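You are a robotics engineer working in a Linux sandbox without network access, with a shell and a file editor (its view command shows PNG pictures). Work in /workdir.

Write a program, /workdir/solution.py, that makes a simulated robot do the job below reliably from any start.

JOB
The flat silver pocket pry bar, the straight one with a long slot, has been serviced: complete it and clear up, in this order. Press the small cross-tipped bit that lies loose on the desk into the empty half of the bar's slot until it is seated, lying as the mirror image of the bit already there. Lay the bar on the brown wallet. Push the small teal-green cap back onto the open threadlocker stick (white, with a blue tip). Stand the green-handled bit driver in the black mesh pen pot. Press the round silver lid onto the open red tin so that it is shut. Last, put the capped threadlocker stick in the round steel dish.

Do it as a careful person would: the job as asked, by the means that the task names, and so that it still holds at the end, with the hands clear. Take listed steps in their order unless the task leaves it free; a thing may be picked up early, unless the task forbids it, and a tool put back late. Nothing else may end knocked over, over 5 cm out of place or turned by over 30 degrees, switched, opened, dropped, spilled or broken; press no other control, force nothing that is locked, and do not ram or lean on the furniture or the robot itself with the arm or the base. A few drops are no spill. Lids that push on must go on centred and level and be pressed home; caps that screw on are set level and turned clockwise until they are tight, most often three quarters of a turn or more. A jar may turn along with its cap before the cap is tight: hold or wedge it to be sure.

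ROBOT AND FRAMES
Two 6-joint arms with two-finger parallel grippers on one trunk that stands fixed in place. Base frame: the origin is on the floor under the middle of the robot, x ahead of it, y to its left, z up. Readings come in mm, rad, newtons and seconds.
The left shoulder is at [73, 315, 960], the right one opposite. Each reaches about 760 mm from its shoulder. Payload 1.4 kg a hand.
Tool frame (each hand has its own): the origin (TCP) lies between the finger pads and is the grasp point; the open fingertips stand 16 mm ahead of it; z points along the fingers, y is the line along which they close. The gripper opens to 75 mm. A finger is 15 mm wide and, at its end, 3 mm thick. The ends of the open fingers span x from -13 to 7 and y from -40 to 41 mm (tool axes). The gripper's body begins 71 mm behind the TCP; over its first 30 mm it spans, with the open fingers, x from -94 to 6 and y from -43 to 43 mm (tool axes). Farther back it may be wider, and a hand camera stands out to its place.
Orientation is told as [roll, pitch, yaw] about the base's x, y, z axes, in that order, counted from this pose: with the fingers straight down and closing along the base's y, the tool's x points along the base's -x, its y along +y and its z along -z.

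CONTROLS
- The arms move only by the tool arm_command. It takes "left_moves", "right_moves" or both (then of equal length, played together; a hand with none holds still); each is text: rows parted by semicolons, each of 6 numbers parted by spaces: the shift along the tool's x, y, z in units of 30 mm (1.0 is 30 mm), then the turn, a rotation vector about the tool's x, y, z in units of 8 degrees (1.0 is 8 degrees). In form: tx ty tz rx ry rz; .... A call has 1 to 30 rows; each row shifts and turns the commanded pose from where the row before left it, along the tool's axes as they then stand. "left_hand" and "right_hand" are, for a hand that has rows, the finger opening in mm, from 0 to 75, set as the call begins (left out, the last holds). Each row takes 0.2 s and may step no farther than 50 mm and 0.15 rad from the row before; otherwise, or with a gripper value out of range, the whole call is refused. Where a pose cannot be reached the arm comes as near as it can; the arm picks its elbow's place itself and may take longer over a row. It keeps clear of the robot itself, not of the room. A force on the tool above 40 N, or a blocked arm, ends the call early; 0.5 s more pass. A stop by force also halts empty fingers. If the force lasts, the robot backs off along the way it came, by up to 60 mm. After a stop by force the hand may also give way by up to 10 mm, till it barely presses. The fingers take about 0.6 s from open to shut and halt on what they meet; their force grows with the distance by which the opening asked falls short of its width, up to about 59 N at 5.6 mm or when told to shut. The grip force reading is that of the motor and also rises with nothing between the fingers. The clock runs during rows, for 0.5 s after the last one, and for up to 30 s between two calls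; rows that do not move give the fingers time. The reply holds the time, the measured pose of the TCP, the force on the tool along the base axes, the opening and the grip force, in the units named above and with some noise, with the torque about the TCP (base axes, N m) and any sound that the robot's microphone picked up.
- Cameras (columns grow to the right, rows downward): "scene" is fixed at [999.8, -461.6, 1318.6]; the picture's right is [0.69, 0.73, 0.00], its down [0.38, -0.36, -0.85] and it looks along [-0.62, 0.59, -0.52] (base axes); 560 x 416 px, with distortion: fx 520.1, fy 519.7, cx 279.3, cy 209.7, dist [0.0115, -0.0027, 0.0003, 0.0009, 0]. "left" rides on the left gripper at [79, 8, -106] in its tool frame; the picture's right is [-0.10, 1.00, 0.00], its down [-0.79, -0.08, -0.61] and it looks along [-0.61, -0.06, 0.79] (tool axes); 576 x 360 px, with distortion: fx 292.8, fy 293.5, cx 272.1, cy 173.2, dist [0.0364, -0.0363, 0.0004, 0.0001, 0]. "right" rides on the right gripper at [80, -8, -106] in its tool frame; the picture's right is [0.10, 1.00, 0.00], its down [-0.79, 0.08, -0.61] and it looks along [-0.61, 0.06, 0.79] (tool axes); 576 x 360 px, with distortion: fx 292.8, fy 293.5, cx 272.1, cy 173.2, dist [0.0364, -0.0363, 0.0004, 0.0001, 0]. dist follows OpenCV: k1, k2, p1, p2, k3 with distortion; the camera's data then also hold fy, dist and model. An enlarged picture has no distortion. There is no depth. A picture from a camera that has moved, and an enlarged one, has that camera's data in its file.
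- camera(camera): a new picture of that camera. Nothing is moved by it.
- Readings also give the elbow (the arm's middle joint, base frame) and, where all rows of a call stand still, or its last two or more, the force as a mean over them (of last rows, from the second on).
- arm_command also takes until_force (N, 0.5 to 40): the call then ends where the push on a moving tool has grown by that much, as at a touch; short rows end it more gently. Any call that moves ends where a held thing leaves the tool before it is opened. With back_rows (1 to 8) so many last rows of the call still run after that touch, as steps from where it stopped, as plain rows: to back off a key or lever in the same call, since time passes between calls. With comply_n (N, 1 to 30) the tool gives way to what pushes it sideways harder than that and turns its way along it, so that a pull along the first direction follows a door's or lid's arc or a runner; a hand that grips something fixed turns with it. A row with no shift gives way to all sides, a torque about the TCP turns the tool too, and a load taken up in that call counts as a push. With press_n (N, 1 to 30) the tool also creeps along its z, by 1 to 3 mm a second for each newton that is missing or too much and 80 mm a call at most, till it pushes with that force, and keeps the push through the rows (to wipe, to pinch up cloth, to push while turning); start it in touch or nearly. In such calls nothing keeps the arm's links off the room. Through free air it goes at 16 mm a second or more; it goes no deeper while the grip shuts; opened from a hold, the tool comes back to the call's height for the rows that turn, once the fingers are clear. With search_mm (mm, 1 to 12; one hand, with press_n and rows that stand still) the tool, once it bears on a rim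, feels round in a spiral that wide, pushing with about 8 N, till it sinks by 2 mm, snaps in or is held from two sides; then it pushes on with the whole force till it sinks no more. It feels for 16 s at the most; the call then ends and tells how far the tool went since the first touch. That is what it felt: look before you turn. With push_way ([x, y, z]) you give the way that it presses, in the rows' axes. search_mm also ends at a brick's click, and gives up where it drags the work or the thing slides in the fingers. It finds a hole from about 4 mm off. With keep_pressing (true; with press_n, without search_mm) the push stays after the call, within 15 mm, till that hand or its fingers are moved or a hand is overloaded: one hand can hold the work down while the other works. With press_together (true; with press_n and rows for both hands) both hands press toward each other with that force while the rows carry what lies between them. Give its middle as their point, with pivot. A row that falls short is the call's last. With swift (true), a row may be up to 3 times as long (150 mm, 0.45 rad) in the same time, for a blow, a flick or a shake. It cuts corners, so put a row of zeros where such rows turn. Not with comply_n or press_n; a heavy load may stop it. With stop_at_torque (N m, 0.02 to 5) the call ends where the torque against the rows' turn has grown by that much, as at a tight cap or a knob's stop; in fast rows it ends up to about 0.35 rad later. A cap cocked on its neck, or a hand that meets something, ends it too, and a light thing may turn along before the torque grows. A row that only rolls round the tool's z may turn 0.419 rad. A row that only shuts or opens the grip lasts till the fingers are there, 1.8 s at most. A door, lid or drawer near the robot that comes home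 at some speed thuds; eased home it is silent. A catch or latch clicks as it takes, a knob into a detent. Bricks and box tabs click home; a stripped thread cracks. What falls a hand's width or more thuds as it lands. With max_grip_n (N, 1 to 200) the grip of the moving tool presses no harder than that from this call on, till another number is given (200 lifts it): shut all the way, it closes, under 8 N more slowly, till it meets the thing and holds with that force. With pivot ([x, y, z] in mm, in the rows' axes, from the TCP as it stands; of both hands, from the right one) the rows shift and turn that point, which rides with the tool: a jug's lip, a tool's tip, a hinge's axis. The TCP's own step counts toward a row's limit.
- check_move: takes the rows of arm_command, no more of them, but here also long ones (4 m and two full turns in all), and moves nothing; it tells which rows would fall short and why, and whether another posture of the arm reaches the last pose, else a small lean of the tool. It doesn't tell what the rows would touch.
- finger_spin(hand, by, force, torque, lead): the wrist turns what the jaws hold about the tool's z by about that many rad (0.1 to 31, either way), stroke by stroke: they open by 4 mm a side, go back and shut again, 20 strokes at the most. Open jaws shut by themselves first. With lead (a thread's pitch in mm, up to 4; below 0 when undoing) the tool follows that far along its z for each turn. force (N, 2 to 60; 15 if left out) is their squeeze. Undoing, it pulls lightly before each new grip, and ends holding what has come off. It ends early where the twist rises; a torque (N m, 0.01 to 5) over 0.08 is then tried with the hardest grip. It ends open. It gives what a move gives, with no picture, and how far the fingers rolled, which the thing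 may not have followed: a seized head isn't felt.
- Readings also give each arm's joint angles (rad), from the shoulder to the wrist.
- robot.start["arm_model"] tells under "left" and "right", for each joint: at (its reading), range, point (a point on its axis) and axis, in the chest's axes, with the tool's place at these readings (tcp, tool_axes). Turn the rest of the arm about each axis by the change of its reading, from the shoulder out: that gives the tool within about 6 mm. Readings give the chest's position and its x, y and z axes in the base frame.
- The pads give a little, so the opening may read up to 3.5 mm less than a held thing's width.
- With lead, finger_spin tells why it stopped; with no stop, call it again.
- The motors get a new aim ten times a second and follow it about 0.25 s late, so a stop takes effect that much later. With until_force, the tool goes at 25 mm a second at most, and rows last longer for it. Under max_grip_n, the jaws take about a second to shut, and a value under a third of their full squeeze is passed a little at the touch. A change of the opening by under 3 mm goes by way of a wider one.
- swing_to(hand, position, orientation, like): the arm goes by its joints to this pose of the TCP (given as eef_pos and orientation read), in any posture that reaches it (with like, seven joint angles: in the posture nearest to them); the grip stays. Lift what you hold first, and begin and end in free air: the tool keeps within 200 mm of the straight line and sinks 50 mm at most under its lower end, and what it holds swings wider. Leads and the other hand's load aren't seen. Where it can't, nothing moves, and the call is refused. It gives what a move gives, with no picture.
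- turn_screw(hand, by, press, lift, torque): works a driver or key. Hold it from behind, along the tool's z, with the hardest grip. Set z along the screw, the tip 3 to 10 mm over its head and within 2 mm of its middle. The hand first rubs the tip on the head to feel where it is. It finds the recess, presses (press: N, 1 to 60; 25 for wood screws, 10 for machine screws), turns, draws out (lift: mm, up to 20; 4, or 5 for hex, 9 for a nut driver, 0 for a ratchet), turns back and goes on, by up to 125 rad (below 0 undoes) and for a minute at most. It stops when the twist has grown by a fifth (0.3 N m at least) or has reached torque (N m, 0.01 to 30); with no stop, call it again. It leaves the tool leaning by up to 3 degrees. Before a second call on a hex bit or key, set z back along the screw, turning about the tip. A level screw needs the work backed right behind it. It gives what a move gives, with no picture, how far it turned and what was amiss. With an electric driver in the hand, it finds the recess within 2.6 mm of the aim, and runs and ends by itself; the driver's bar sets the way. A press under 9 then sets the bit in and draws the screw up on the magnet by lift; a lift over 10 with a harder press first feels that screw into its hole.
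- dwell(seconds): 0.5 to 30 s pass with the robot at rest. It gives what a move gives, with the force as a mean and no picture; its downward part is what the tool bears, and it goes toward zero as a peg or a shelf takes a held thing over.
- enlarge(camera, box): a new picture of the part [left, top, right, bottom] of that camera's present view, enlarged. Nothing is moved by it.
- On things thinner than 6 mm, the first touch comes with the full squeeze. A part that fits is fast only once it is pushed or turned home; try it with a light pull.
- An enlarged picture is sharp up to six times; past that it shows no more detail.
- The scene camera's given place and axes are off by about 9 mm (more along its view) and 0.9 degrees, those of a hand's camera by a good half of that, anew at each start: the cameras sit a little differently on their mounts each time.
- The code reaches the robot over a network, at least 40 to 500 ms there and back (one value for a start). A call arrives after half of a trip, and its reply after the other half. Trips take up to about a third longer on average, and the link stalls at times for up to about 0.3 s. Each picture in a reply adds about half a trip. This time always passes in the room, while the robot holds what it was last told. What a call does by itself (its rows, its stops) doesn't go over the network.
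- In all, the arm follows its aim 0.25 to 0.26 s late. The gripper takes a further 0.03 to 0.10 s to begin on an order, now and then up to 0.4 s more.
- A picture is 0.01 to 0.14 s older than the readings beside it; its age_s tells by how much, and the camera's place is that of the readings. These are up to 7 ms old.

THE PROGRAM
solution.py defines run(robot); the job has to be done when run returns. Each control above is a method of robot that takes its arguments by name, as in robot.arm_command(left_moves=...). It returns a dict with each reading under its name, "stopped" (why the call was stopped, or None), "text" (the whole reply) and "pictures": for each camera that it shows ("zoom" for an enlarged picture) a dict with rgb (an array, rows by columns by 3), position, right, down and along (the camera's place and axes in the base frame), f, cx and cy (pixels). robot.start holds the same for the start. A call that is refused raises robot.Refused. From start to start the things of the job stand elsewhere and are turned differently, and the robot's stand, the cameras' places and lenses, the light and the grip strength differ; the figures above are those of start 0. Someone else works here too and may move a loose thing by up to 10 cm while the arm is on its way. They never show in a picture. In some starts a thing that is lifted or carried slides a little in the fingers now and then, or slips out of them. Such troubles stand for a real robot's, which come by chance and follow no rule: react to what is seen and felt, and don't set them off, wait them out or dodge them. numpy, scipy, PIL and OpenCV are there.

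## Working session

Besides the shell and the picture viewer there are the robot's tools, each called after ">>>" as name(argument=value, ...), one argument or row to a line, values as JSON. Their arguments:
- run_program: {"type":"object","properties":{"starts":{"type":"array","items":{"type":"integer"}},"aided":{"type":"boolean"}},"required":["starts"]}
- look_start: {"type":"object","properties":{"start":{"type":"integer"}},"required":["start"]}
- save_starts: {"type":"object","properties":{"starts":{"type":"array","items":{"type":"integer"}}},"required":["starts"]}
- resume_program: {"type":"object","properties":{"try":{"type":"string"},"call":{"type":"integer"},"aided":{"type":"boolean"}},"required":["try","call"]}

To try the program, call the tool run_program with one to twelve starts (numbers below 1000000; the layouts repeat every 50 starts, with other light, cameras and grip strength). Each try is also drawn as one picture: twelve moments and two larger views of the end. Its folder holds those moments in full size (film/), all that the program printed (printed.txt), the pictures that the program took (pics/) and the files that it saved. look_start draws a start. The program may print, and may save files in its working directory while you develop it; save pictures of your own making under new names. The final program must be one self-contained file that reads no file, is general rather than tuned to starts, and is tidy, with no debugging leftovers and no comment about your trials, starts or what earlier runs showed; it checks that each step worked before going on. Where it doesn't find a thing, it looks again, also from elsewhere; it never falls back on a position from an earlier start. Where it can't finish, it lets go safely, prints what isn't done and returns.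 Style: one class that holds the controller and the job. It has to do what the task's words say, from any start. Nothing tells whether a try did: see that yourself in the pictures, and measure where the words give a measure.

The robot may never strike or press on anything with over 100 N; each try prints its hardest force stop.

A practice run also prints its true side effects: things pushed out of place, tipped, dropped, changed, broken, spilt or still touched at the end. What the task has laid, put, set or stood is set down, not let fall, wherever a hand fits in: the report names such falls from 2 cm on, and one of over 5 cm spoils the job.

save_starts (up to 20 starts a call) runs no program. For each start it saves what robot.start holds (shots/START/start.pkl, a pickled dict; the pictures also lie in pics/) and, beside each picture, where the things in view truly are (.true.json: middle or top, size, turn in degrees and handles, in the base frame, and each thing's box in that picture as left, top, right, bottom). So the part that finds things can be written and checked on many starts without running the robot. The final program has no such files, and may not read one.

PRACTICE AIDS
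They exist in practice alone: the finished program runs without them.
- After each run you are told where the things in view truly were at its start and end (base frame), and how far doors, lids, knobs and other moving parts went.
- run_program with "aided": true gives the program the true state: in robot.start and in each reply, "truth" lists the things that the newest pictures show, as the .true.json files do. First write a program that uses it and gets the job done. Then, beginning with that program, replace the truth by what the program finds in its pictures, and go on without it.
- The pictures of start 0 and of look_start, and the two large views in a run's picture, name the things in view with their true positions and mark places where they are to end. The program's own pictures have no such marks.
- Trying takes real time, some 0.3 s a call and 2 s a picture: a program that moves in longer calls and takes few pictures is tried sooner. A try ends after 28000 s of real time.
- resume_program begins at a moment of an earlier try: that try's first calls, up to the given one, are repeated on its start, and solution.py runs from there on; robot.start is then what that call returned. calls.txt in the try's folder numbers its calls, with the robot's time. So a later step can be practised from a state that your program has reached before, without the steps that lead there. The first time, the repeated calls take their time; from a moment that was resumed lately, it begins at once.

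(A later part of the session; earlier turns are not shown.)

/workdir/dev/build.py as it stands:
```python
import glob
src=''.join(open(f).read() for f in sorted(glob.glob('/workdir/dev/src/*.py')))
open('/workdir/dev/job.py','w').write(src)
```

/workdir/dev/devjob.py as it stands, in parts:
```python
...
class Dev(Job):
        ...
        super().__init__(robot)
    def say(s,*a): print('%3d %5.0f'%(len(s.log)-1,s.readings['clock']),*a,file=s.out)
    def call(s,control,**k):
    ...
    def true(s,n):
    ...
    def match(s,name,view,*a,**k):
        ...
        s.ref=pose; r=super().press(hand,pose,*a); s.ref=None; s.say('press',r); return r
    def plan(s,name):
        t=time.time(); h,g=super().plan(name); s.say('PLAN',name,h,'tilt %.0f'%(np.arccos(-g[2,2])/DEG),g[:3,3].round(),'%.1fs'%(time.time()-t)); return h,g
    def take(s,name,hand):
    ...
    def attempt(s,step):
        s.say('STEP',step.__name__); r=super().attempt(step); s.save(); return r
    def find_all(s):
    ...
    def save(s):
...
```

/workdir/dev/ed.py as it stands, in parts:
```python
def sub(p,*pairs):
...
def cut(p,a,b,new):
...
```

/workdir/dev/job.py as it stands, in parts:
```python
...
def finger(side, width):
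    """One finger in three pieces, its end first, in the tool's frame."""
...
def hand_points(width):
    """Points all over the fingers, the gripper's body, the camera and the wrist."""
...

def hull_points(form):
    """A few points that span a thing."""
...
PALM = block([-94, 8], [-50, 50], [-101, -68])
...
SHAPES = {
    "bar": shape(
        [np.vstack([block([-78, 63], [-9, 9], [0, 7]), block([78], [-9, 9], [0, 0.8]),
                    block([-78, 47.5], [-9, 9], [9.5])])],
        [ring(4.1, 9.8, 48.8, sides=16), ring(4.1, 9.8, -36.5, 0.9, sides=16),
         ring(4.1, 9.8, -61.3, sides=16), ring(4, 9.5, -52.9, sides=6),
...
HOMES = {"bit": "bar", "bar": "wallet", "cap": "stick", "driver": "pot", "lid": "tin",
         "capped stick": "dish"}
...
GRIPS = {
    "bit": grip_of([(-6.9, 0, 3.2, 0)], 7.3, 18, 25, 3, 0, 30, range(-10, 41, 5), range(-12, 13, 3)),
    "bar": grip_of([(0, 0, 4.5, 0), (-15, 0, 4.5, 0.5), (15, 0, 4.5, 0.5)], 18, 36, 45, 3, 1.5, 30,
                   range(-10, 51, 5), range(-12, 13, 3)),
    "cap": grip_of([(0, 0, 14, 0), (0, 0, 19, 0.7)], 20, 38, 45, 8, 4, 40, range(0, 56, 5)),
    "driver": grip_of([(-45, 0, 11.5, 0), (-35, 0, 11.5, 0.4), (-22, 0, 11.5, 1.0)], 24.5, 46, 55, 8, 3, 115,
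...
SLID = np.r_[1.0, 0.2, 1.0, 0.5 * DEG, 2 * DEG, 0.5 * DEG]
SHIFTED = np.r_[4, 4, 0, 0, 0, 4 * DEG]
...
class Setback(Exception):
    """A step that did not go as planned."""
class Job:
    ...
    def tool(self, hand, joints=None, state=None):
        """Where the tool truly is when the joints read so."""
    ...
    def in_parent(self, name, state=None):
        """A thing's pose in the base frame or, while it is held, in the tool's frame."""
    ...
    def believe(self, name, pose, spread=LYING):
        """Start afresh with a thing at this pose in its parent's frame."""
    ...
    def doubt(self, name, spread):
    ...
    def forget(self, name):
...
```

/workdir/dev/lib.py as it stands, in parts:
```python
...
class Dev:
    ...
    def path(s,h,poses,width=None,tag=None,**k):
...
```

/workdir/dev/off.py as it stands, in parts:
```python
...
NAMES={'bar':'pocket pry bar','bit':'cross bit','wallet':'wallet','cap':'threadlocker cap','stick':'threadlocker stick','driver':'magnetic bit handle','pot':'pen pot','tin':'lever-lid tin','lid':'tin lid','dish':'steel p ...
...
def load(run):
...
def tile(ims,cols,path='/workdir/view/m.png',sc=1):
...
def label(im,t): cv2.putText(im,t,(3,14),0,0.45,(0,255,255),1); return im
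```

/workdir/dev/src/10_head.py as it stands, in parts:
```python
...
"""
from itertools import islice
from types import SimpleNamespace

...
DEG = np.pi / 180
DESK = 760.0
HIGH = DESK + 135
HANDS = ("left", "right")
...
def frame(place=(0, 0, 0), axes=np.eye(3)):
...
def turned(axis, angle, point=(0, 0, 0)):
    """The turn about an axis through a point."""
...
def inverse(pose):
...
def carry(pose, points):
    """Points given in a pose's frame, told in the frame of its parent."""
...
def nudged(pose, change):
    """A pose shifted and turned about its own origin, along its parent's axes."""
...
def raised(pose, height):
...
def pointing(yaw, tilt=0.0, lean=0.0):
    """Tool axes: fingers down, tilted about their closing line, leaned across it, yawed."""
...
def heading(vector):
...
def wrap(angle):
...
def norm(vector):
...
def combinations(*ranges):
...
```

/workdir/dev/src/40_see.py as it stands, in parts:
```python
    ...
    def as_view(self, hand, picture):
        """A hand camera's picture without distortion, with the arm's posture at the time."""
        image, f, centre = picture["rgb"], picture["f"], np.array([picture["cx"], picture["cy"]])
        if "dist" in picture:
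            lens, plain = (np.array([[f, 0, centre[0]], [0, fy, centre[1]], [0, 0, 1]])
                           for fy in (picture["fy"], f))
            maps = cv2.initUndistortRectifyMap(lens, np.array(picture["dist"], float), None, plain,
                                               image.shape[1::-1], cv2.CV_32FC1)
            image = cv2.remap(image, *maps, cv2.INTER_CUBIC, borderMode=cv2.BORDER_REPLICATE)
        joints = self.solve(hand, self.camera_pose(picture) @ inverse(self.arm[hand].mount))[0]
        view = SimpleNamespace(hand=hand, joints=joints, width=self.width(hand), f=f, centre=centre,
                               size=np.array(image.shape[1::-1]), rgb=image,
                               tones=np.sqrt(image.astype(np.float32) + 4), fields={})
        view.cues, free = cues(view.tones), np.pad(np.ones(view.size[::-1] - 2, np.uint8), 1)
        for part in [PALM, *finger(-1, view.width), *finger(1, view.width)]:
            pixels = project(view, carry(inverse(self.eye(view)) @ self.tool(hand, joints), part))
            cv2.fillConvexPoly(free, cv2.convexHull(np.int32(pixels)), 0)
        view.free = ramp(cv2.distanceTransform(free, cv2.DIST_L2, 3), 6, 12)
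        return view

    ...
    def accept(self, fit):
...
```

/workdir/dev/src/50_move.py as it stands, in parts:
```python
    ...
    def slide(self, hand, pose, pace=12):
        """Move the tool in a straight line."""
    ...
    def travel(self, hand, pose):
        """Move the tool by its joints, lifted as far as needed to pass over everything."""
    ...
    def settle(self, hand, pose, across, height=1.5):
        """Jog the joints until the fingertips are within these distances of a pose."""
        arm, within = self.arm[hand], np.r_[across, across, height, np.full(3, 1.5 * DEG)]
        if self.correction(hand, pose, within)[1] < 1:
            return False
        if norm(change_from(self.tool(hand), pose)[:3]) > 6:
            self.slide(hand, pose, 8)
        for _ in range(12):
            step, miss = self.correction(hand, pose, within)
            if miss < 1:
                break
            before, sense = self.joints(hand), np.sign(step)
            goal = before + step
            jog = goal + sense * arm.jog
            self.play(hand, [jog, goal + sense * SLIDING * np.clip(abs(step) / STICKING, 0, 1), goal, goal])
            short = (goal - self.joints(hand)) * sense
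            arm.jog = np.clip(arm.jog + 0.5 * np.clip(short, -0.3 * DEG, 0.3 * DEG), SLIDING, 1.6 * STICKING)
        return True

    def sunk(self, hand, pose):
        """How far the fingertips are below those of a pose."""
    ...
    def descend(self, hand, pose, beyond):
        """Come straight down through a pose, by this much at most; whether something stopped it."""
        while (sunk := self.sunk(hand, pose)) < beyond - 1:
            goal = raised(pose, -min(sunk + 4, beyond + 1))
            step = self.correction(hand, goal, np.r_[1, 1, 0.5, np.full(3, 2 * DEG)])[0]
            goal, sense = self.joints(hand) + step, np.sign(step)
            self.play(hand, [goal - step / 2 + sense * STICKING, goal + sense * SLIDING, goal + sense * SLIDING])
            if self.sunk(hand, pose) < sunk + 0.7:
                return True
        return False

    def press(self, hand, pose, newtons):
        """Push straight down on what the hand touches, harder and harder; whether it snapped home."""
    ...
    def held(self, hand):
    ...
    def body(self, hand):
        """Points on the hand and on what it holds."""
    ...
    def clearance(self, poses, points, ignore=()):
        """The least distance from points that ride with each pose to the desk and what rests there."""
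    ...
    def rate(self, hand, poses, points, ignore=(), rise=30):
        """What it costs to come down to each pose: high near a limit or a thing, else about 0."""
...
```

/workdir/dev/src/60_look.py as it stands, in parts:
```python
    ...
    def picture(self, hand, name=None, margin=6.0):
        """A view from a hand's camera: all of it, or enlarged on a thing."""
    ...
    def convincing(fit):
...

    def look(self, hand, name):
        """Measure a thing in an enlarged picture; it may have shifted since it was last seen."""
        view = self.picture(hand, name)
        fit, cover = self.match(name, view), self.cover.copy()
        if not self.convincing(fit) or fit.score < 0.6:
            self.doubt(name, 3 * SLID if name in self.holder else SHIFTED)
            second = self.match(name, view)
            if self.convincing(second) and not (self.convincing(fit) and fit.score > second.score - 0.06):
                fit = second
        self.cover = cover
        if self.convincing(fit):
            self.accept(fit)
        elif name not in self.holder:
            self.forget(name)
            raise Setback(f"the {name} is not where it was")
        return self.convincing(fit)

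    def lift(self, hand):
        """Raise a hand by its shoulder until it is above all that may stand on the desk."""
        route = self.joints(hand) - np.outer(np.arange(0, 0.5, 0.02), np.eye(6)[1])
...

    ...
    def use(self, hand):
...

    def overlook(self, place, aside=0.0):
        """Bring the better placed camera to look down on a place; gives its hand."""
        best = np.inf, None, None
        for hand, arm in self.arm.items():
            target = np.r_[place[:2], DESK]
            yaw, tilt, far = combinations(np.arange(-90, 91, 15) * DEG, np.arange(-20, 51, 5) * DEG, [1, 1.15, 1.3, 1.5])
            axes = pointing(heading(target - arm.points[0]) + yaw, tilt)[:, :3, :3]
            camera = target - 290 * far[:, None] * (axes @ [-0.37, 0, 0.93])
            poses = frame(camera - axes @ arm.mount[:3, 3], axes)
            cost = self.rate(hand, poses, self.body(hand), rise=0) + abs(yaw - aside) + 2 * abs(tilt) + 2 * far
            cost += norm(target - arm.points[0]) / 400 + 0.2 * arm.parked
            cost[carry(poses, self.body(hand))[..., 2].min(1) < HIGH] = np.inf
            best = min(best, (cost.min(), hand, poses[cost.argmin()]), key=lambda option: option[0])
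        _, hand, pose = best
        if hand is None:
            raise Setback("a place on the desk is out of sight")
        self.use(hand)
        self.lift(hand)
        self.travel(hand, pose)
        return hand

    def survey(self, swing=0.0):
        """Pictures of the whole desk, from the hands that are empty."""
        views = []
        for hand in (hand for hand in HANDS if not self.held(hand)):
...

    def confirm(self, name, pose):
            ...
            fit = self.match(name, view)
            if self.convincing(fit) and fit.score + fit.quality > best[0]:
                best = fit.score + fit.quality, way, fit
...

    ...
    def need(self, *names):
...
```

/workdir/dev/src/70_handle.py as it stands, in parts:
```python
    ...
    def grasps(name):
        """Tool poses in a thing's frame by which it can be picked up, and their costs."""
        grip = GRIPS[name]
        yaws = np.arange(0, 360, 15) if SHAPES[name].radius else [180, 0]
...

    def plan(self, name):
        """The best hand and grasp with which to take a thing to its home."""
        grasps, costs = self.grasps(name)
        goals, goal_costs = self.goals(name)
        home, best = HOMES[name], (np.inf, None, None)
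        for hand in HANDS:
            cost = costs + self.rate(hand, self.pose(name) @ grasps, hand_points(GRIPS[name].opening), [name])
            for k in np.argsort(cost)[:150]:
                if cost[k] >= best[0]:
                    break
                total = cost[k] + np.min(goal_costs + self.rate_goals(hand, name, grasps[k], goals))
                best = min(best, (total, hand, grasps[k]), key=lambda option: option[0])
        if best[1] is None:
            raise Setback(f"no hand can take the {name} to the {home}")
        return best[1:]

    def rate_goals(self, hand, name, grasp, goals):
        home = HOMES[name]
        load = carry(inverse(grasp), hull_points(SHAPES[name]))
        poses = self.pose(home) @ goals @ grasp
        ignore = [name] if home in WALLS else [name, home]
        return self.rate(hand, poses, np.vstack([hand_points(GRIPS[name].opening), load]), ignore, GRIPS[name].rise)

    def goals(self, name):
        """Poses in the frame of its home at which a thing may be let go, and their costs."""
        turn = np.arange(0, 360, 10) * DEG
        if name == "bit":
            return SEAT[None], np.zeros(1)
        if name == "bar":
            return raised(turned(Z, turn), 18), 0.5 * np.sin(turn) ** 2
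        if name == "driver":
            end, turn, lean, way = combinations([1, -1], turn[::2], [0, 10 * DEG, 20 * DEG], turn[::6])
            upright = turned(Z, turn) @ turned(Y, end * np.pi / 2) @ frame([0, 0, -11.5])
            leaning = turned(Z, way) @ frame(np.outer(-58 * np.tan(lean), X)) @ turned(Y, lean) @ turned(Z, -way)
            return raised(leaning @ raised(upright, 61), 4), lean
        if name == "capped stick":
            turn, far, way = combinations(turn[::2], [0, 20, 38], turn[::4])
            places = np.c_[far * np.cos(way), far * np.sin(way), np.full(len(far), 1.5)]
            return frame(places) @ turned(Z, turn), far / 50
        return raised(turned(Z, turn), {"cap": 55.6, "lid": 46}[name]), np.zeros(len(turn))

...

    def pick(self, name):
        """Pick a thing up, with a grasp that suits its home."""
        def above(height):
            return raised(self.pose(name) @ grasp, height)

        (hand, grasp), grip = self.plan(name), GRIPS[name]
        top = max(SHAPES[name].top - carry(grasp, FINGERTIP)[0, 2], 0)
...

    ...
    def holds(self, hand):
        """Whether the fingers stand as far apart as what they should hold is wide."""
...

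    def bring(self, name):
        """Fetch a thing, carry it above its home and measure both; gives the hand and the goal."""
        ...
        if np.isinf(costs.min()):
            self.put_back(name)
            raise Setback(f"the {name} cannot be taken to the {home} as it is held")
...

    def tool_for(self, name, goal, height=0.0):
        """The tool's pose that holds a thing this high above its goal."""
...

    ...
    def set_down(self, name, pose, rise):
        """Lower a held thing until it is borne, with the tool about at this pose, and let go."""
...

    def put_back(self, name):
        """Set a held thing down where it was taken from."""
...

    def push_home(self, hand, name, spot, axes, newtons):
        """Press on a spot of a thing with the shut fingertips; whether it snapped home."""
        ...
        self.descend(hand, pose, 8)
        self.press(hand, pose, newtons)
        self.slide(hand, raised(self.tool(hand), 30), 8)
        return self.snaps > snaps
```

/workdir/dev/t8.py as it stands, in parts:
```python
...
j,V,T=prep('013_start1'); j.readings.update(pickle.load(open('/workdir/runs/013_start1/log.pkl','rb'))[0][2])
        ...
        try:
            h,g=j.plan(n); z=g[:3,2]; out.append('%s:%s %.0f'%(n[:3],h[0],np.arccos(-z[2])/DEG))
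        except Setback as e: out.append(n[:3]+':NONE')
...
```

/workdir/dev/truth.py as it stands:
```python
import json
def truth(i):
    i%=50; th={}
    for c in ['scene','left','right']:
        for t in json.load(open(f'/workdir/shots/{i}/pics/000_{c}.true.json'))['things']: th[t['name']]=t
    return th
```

```bash
cd /workdir; python - <<'E'
import sys; sys.path.insert(0,'dev')
from off import *
import json
ims=[]
for s in range(40):
    st=pickle.load(open(f'shots/{s}/start.pkl','rb')); p=st['pictures']['scene']
    T=json.load(open(f'shots/{s}/pics/000_scene.true.json')); T=T if isinstance(T,list) else T['things']
    names={t['name'] for t in T}
    miss=[n for n in NAMES if NAMES[n] not in names]
    print(s,p['position'].round().astype(int),int(p['f']),miss,end=' | ')
    if s<24: ims.append(label(p['rgb'][:,:,::-1].copy(),str(s)))
tile(ims,6,sc=0.56)
E
```

```text
0 [1000 -462 1319] 520 ['cap'] | 1 [1142 -500 1295] 497 [] | 2 [ 859 -677 1142] 558 [] | 3 [1085 -428 1276] 544 [] | 4 [1182 -417 1227] 558 ['lid'] | 5 [1217  -29 1130] 558 [] | 6 [ 962  604 1252] 435 ['cap'] | 7 [ 966 -609 1223] 515 [] | 8 [1466 -776 1160] 558 [] | 9 [ 845 -651 1287] 558 [] | 10 [1272 -664 1376] 558 [] | 11 [ 954 -525 1224] 558 [] | 12 [1128 -545 1119] 540 [] | 13 [1318 -697 1450] 558 [] | 14 [ 948 -686 1101] 558 [] | 15 [1291  -15 1149] 501 [] | 16 [ 878 -594 1175] 510 ['lid'] | 17 [1040 -512 1163] 521 [] | 18 [ 817 -710 1210] 558 [] | 19 [1264 -174 1248] 492 [] | 20 [1248 -162 1280] 540 [] | 21 [1160 -294 1250] 555 [] | 22 [  51  787 1198] 543 [] | 23 [1231 -205 1088] 540 ['lid'] | 24 [ 712 -741 1284] 558 [] | 25 [1225  -85 1269] 498 ['lid'] | 26 [ 747 -837 1113] 547 [] | 27 [ 972 -633 1253] 558 [] | 28 [1261  -52 1105] 558 [] | 29 [1197 -255 1195] 540 [] | 30 [1190 -406 1246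] 558 [] | 31 [1217   10 1099] 496 [] | 32 [1238 -358 1117] 510 [] | 33 [ 932 -574 1188] 558 [] | 34 [1266 -854 1203] 558 [] | 35 [1168 -299 1223] 532 [] | 36 [ 843 -688 1156] 558 ['lid'] | 37 [1223 -876 1173] 558 [] | 38 [1276 -269 1182] 558 [] | 39 [1095 -493 1198] 543 [] | 
```

View /workdir/view/m.png

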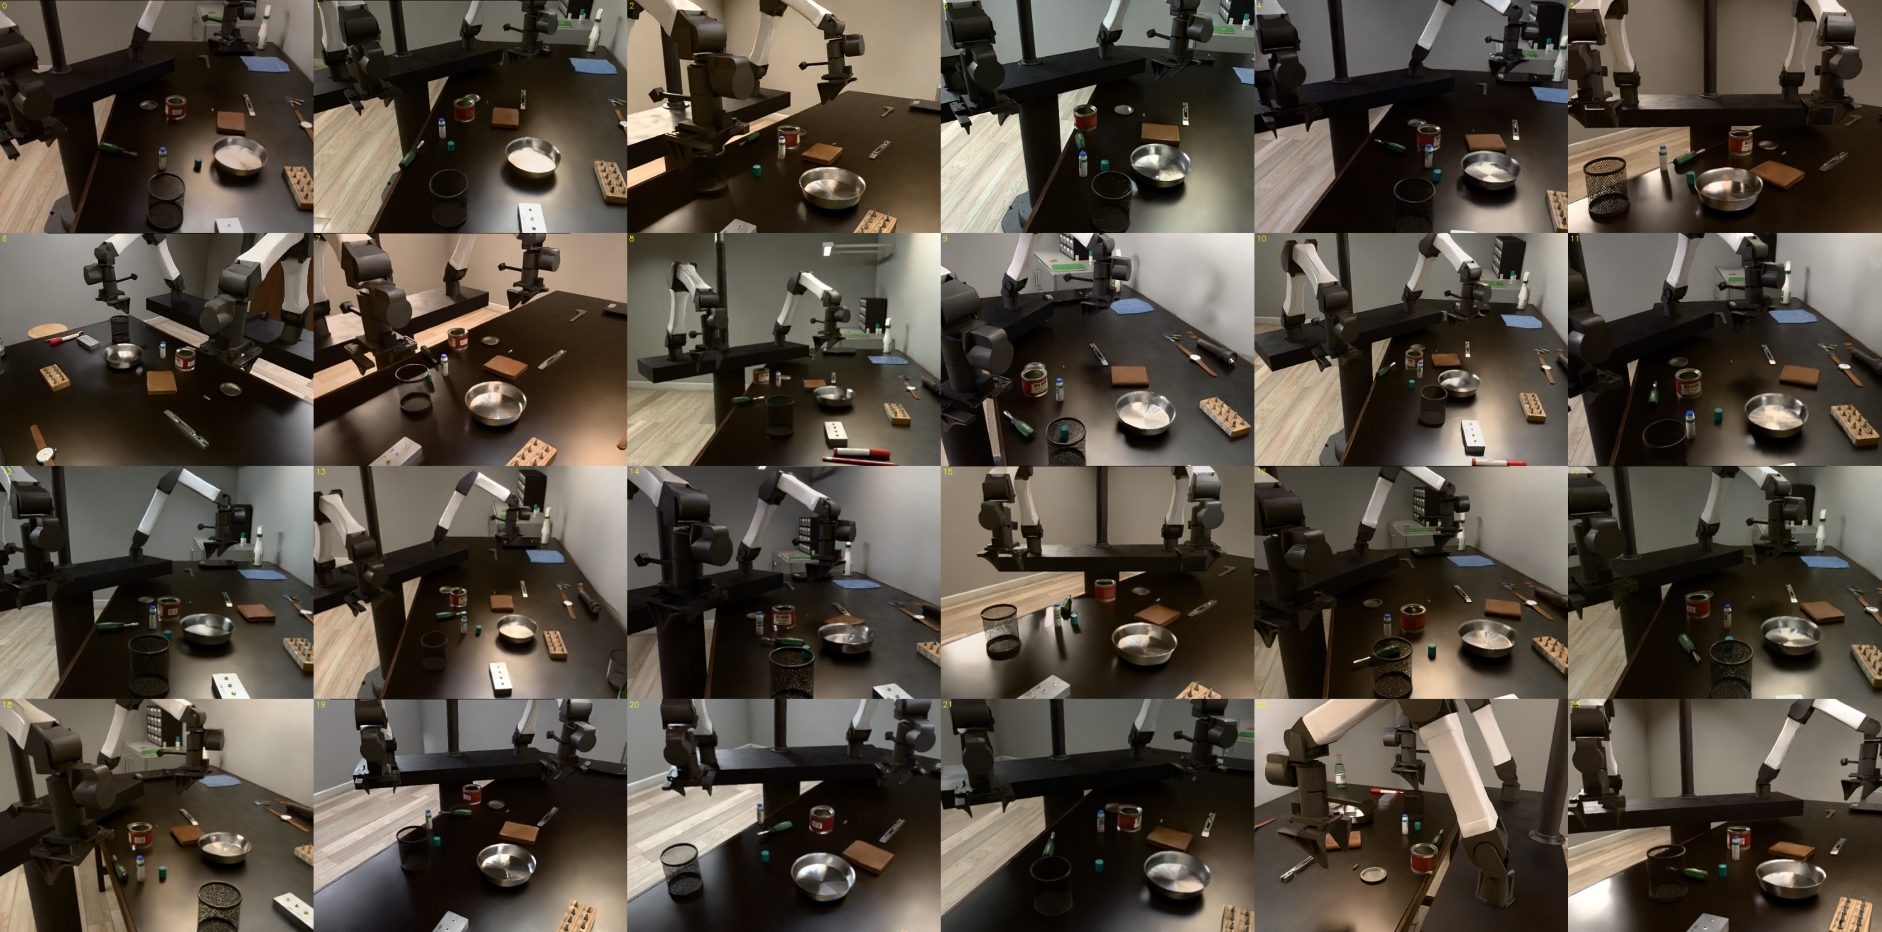

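```bash
cd /workdir
python - <<'E'
import sys; sys.path.insert(0,'dev')
from ed import *
sub('10_head.py',("from itertools import islice\n","from functools import cache\nfrom itertools import islice\n"))
sub('40_see.py',
("""        for part in [PALM, *finger(-1, view.width), *finger(1, view.width)]:
""","""        load = [carry(self.in_parent(name), SHAPES[name].points) for name in self.held(hand)]
        for part in [PALM, *finger(-1, view.width), *finger(1, view.width), *load]:
"""))
sub('50_move.py',
("""        while (sunk := self.sunk(hand, pose)) < beyond - 1:
""","""        if self.sunk(hand, pose) < -6:
            self.slide(hand, raised(pose, 1), 5)
        while (sunk := self.sunk(hand, pose)) < beyond - 1:
"""),
("np.r_[across, across, height, np.full(3, 1.5 * DEG)]","np.r_[across, across, height, np.full(3, 2.5 * DEG)]"),
("for _ in range(12):\n            step, miss","for _ in range(8):\n            step, miss"))
cut('60_look.py','    def look(','    def lift(','''    def measure(self, hand, name):
        """Measure a thing in an enlarged picture; it may have shifted since it was last seen."""
        view = self.picture(hand, name)
        fit, cover = self.match(name, view), self.cover.copy()
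        if not self.convincing(fit) or fit.score < 0.6:
            self.doubt(name, 3 * SLID if name in self.holder else SHIFTED)
            second = self.match(name, view)
            if self.convincing(second) and not (self.convincing(fit) and fit.score > second.score - 0.06):
                fit = second
        self.cover = cover
        if self.convincing(fit):
            self.accept(fit)
        return self.convincing(fit)

    def look(self, hand, name):
        """Measure a thing that has to be there."""
        if not self.measure(hand, name) and name not in self.holder:
            self.forget(name)
            raise Setback(f"the {name} is not where it was")

''')
cut('60_look.py','    def overlook(','    def survey(','''    def overlook(self, place, aside=0.0):
        """Bring the better placed camera to look down on a place, past what its hand holds."""
        best = np.inf, None, None
        for hand, arm in self.arm.items():
            target = np.r_[place[:2], DESK]
            gazes = np.array([[-0.45, 0.38, 0.81], [-0.45, -0.38, 0.81]] if self.held(hand) else [[-0.37, 0, 0.93]])
            yaw, tilt, far, gaze = combinations(np.arange(-90, 91, 15) * DEG, np.arange(-20, 51, 5) * DEG,
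                                                [1, 1.15, 1.3, 1.5], range(len(gazes)))
            axes = pointing(heading(target - arm.points[0]) + yaw, tilt)[:, :3, :3]
            camera = target - 290 * far[:, None] * (axes @ gazes[gaze, :, None])[..., 0]
            poses = frame(camera - axes @ arm.mount[:3, 3], axes)
            cost = self.rate(hand, poses, self.body(hand), rise=0) + abs(yaw - aside) + 2 * abs(tilt) + 2 * far
            cost += norm(target - arm.points[0]) / 400 + 0.2 * arm.parked
            cost[carry(poses, self.body(hand))[..., 2].min(1) < HIGH] = np.inf
            best = min(best, (cost.min(), hand, poses[cost.argmin()]), key=lambda option: option[0])
        _, hand, pose = best
        if hand is None:
            raise Setback("a place on the desk is out of sight")
        self.use(hand)
        self.lift(hand)
        self.travel(hand, pose)
        return hand

''')
sub('60_look.py',("if self.convincing(fit) and fit.score + fit.quality > best[0]:","if self.convincing(fit) and fit.share > 0.4 and fit.score + fit.quality > best[0]:"))
cut('70_handle.py','    def plan(','    def rate_goals(','''    def plan(self, name):
        """The best hand and grasp for a thing's way home, and the halt if it takes two grasps."""
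        grasps, costs = self.grasps(name)
        goals, goal_costs = self.goals(name)

        def taking(pose):
            return np.array([costs + self.rate(hand, pose @ grasps, hand_points(GRIPS[name].opening), [name])
                             for hand in HANDS])

        @cache
        def placing(hand, grasp):
            return np.min(goal_costs + self.rate_goals(HANDS[hand], name, grasps[grasp], goals))

        def homeward(cost, limit):
            best = limit, None
            for choice in zip(*np.unravel_index(np.argsort(cost, None)[:200], cost.shape)):
                if cost[choice] >= best[0]:
                    break
                best = min(best, (cost[choice] + placing(*choice), choice), key=lambda option: option[0])
            return best

        here, halt = taking(self.pose(name)), None
        least, choice = homeward(here, np.inf)
        for detour, pose in self.halts(name):
            if detour + here.min() + 2 < least:
                there = taking(pose)
                first = detour + here + there
                second, onward = homeward(there, least - first.min())
                if onward:
                    least, choice, halt = first.min() + second, np.unravel_index(first.argmin(), first.shape), pose
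        if choice is None:
            raise Setback(f"no hand can take the {name} to the {HOMES[name]}")
        return HANDS[choice[0]], grasps[choice[1]], halt

    def halts(self, name):
        """Free poses on the desk, between a thing and the others, and the cost of going by them."""
        start, found = self.pose(name), []
        ways = [(self.pose(other) - start)[:3, 3] * [1, 1, 0] for other in self.anchor if other not in self.holder]
        for far in (30, 70, 120, 190):
            bearings = {round(heading(way) / 0.4): way / norm(way) for way in ways if norm(way) > far}
            for bearing, turn in zip(*combinations(list(bearings), np.arange(-135, 181, 45) * DEG)):
                pose = nudged(start, np.r_[far * bearings[bearing], turn * Z])
                pose[2, 3] = DESK
                if self.clearance(pose[None], hull_points(SHAPES[name]), [name, "desk"])[0] > 25:
                    found.append((2 + far / 200 + abs(turn) / 4, pose))
        return sorted(found, key=lambda halt: halt[0])

''')
sub('70_handle.py',
("""            end, turn, lean, way = combinations([1, -1], turn[::2], [0, 10 * DEG, 20 * DEG], turn[::6])
            upright = turned(Z, turn) @ turned(Y, end * np.pi / 2) @ frame([0, 0, -11.5])
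""","""            turn, lean, way = combinations(turn[::2], [0, 12 * DEG, 22 * DEG], turn[::4])
            upright = turned(Z, turn) @ turned(Y, np.pi / 2) @ frame([0, 0, -11.5])
"""),
('''    def pick(self, name):
        """Pick a thing up, with a grasp that suits its home."""
''','''    def pick(self, name, hand, grasp):
'''),
("(hand, grasp), grip = self.plan(name), GRIPS[name]","grip = GRIPS[name]"))
cut('70_handle.py','    def bring(','    def tool_for(','''    def fetch(self, name):
        """Pick a thing up with a grasp that suits its home, if need be after setting it elsewhere."""
        for _ in range(3):
            hand, grasp, halt = self.plan(name)
            self.pick(name, hand, grasp)
            if halt is None:
                return
            self.put_down(name, halt)
        raise Setback(f"no grasp of the {name} suits the {HOMES[name]}")

    def bring(self, name):
        """Fetch a thing, carry it above its home and measure both; gives the hand and the goal."""
        home = HOMES[name]
        self.need(name, home)
        if name not in self.holder:
            self.fetch(name)
        hand = self.holder[name]
        if name == "driver":
            self.look(self.overlook(self.pose(home)[:3, 3]), home)
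        self.doubt(name, SLID)
        goals, costs = self.goals(name)
        costs = costs + self.rate_goals(hand, name, inverse(self.in_parent(name)), goals)
        if np.isinf(costs.min()):
            self.put_down(name, self.taken_at[name])
            raise Setback(f"the {name} cannot be taken to the {home} as it is held")
        goal = goals[costs.argmin()]
        self.use(hand)
        self.travel(hand, self.tool_for(name, goal, GRIPS[name].rise))
        self.look(hand, name)
        if name != "driver":
            self.look(hand, home)
        return hand, goal

''')
cut('70_handle.py','    def put_back(','    def push_home(','''    def put_down(self, name, place):
        """Set a held thing down on the desk."""
        hand = self.holder[name]
        self.use(hand)
        self.travel(hand, raised(place @ inverse(self.in_parent(name)), 35))
        self.doubt(name, SLID)
        self.look(hand, name)
        self.set_down(name, place @ inverse(self.in_parent(name)), SHAPES[name].top + 10)
        self.believe(name, place)

''')
sub('70_handle.py',("""        self.press(hand, pose, newtons)
        self.slide(hand, raised(self.tool(hand), 30), 8)""","""        if self.snaps == snaps:
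            self.press(hand, pose, newtons)
        self.slide(hand, raised(self.tool(hand), 30), 8)"""))
sub('80_job.py',("self.put_back(name)","self.put_down(name, self.taken_at[name])"))
sub('/workdir/dev/devjob.py',
("""t=time.time(); h,g=super().plan(name); s.say('PLAN',name,h,'tilt %.0f'%(np.arccos(-g[2,2])/DEG),g[:3,3].round(),'%.1fs'%(time.time()-t)); return h,g""",
"""t=time.time(); h,g,v=super().plan(name); s.say('PLAN',name,h,'tilt %.0f'%(np.arccos(min(1,-g[2,2]))/DEG),g[:3,3].round(),'%.1fs'%(time.time()-t),'' if v is None else ('VIA',v[:2,3].round(),round(heading(v[:3,0])/DEG))); return h,g,v"""),
("""        s.say('STEP',step.__name__); r=""","""        s.say('STEP',step.__name__); s.checkpoint(step.__name__); r="""),
("""    def say(s,*a): print('%3d %5.0f'%(len(s.log)-1,""","""    def checkpoint(s,tag):
        d={k:v for k,v in s.__dict__.items() if k not in('robot','out','log')}; d['readings']={k:v for k,v in s.readings.items() if k!='pictures'}; d['calls']=len(s.log)-1
        pickle.dump(d,open('ck_%s.pkl'%tag,'wb'))
    def say(s,*a): print('%3d %5.0f'%(len(s.log)-1,"""))
open('/workdir/dev/devjob.py','a').write('''
def resumer(folder,tag,fn):
    """continue from a checkpoint of an earlier try (resume_program at its 'calls')"""
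    def run(robot):
        d=Dev.__new__(Dev); d.__dict__.update(pickle.load(open(f'/workdir/runs/{folder}/ck_{tag}.pkl','rb')))
        d.robot=robot; d.out=open('out.txt','w',buffering=1); d.log=[None]*(d.calls+1)
        try: fn(d)
        except Exception as e:
            d.say(traceback.format_exc()); print('FAILED',repr(e)[:150])
        finally: d.save()
    return run
''')
sub('/workdir/dev/t8.py',("h,g=j.plan(n); z=g[:3,2]; out.append('%s:%s %.0f'%(n[:3],h[0],np.arccos(-z[2])/DEG))","t1=time.time(); h,g,v=j.plan(n); z=g[:3,2]; out.append('%s:%s %.0f%s'%(n[:3],h[0],np.arccos(min(1,-z[2]))/DEG,'' if v is None else ' VIA%s%d(%.0fs)'%((v-j.pose(n))[:2,3].round(),wrap(heading(v[:3,0])-heading(j.pose(n)[:3,0]))/DEG,time.time()-t1)))"))
E
timeout 560 python dev/t8.py 12 13 14 17 30 38 8 32 34 3 5 2>&1 | tail -20
```

```text
12 bit:l 5 bar:l 30 cap:r 35 dri:r 0 VIA[ 28. -12.]45(3s) lid:l 0 cap:l 50 7.1s
13 bit:l 15 bar:l 15 cap:l 45 dri:r 20 VIA[ 18. -24.]45(7s) lid:l 0 cap:l 60 9.4s
14 bit:l 0 bar:l 0 cap:r 25 dri:r 20 VIA[ 19. -23.]-90(9s) lid:l 0 cap:r 0 VIA[ 90. -79.]0(9s) 20.6s
17 bit:l 0 bar:l 25 cap:r 25 dri:r 0 VIA[-21.  21.]135(7s) lid:l 0 cap:l 45 10.7s
30 bit:l 5 bar:l 15 cap:r 25 dri:r 0 VIA[ 22. -20.]45(3s) lid:l 0 cap:l 60 6.0s
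38 bit:l 10 bar:l 30 cap:r 40 dri:r 0 VIA[28. -9.]45(3s) lid:l 0 cap:l 55 6.0s
8 bit:l 10 bar:l 10 cap:r 20 dri:r 10 lid:l 0 cap:r 0 VIA[ 96. -72.]-45(15s) 17.0s
32 bit:l 5 bar:l 0 cap:r 25 dri:r 10 lid:l 5 cap:r 30 VIA[190. -11.]0(14s) 18.0s
34 bit:l 25 bar:l 20 cap:NONE dri:r 10 lid:l 0 cap:l 55 3.5s
3 bit:l 0 bar:l 0 cap:r 25 dri:r 0 VIA[26. 15.]-45(7s) lid:l 0 cap:l 45 9.4s
5 bit:l 0 bar:l 0 cap:r 0 dri:r 15 lid:l 0 cap:l 35 5.1s
```

>>> run_program(
  starts=[5,12],
  aided=true,
)

```text
start 5: the program ran to its end; ended at 450 s after 302 calls; force stops 0; side effects: none; picture: runs/015_start5/film.png
truly, at the start (base frame, mm): pocket pry bar middle [412.0, 341.0, 764.0], turned -47.0 degrees; wallet middle [491.0, 156.0, 769.0], turned 43.0 degrees; threadlocker stick middle [431.0, -137.0, 794.0], turned -91.0 degrees; magnetic bit handle middle [370.0, -69.0, 771.0], turned 139.0 degrees; pen pot middle [606.0, -231.0, 809.0], turned -53.0 degrees; lever-lid tin middle [309.0, 84.0, 789.0], turned 139.0 degrees; steel parts dish middle [591.0, 24.0, 781.0], turned 42.0 degrees; tip-end screw middle [445.0, 305.0, 767.0], turned -47.0 degrees; pry bar cover plate middle [403.0, 350.0, 768.0], turned -47.0 degrees; flat bit middle [404.0, 349.0, 766.0], turned -47.0 degrees; notch screw middle [387.0, 368.0, 767.0], turned -47.0 degrees; socket-end screw middle [370.0, 386.0, 767.0], turned -47.0 degrees; cross bit middle [341.0, 214.0, 763.0], turned -45.0 degrees; tin lid middle [276.0, 177.0, 764.0], turned -45.0 degrees; threadlocker cap middle [503.0, -62.0, 772.0], turned -45.0 degrees; wristwatch middle [743.0, 474.0, 765.0], turned -48.0 degrees
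truly, at the end (base frame, mm): pocket pry bar middle [486.0, 153.0, 782.0], turned 43.0 degrees; wallet middle [491.0, 155.0, 769.0], turned 43.0 degrees; threadlocker stick middle [590.0, 24.0, 808.0], turned -70.0 degrees; magnetic bit handle middle [607.0, -229.0, 825.0], turned -147.0 degrees; pen pot middle [606.0, -231.0, 809.0], turned -53.0 degrees; lever-lid tin middle [310.0, 84.0, 789.0], turned 139.0 degrees; steel parts dish middle [591.0, 24.0, 781.0], turned 42.0 degrees; cross bit middle [503.0, 169.0, 784.0], turned 43.0 degrees; vernier calliper middle [6.0, 574.0, 763.0], turned -45.0 degrees; flat bit middle [478.0, 145.0, 784.0], turned 43.0 degrees; pry bar cover plate middle [477.0, 145.0, 786.0], turned 43.0 degrees; tin lid middle [310.0, 84.0, 817.0], turned -85.0 degrees; calliper slide middle [-19.0, 616.0, 764.0], slid to -0.0 (shut 0.0, open 100.0); coin middle [686.0, 693.0, 761.0], turned -45.0 degrees
truly, parts that move: calliper slide slides from 0 (shut) to 100 (open) mm: -0 at the start, -0 to -0 on the way, -0 at the end
the lid is not where it was
All done.

start 12: the program ran to its end; ended at 202 s after 96 calls; force stops 0; side effects: none; picture: runs/015_start12/film.png
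truly, at the start (base frame, mm): pocket pry bar middle [514.0, 373.0, 764.0], turned -47.0 degrees; wallet middle [670.0, 312.0, 769.0], turned -39.0 degrees; threadlocker stick middle [520.0, -7.0, 794.0], turned 162.0 degrees; magnetic bit handle middle [458.0, -91.0, 771.0], turned 59.0 degrees; pen pot middle [738.0, -210.0, 809.0], turned -145.0 degrees; lever-lid tin middle [484.0, 93.0, 789.0], turned -35.0 degrees; steel parts dish middle [670.0, 57.0, 781.0], turned -48.0 degrees; vernier calliper middle [109.0, 606.0, 763.0], turned -45.0 degrees; calliper slide middle [84.0, 648.0, 764.0], slid to -0.0 (shut 0.0, open 100.0); pry bar cover plate middle [506.0, 381.0, 768.0], turned -47.0 degrees; polishing cloth middle [388.0, 857.0, 761.0]; threadlocker cap middle [606.0, -30.0, 772.0], turned -45.0 degrees; cross bit middle [443.0, 245.0, 763.0], turned -45.0 degrees; kitchen scale middle [93.0, 878.0, 769.0], turned -43.0 degrees; bunch of keys middle [665.0, 580.0, 763.0], turned -15.0 degrees; tin lid middle [311.0, 141.0, 764.0], turned -45.0 degrees
truly, at the end (base frame, mm): pocket pry bar middle [514.0, 373.0, 764.0], turned -47.0 degrees; wallet middle [670.0, 312.0, 769.0], turned -39.0 degrees; threadlocker stick middle [520.0, -7.0, 794.0], turned 162.0 degrees; magnetic bit handle middle [458.0, -91.0, 771.0], turned 59.0 degrees; pen pot middle [738.0, -210.0, 809.0], turned -145.0 degrees; lever-lid tin middle [484.0, 93.0, 789.0], turned -35.0 degrees; steel parts dish middle [670.0, 57.0, 781.0], turned -48.0 degrees; pry bar cover plate middle [506.0, 381.0, 768.0], turned -47.0 degrees; flat bit middle [507.0, 381.0, 766.0], turned -47.0 degrees; cross bit middle [443.0, 245.0, 763.0], turned -45.0 degrees; vernier calliper middle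 [109.0, 606.0, 763.0], turned -45.0 degrees; calliper slide middle [84.0, 648.0, 764.0], slid to -0.0 (shut 0.0, open 100.0); bunch of keys middle [665.0, 580.0, 763.0], turned -15.0 degrees; polishing cloth middle [388.0, 857.0, 761.0]; tin lid middle [311.0, 141.0, 764.0], turned -45.0 degrees; coin middle [721.0, 658.0, 761.0], turned -45.0 degrees
truly, parts that move: calliper slide slides from 0 (shut) to 100 (open) mm: -0 at the start, -0 to -0 on the way, -0 at the end
/workdir/runs/015_start12/job_used.py:1175: RuntimeWarning: invalid value encountered in scalar subtract
  second, onward = homeward(there, least - first.min())
no hand can take the bit to the bar
no hand can take the bit to the bar
no hand can take the bit to the bar
no hand can take the bit to the bar
Not done: press the bit into the bar; lay the bar on the wallet; cap the stick; stand the driver in the pot; shut the tin; put the stick in the dish
```

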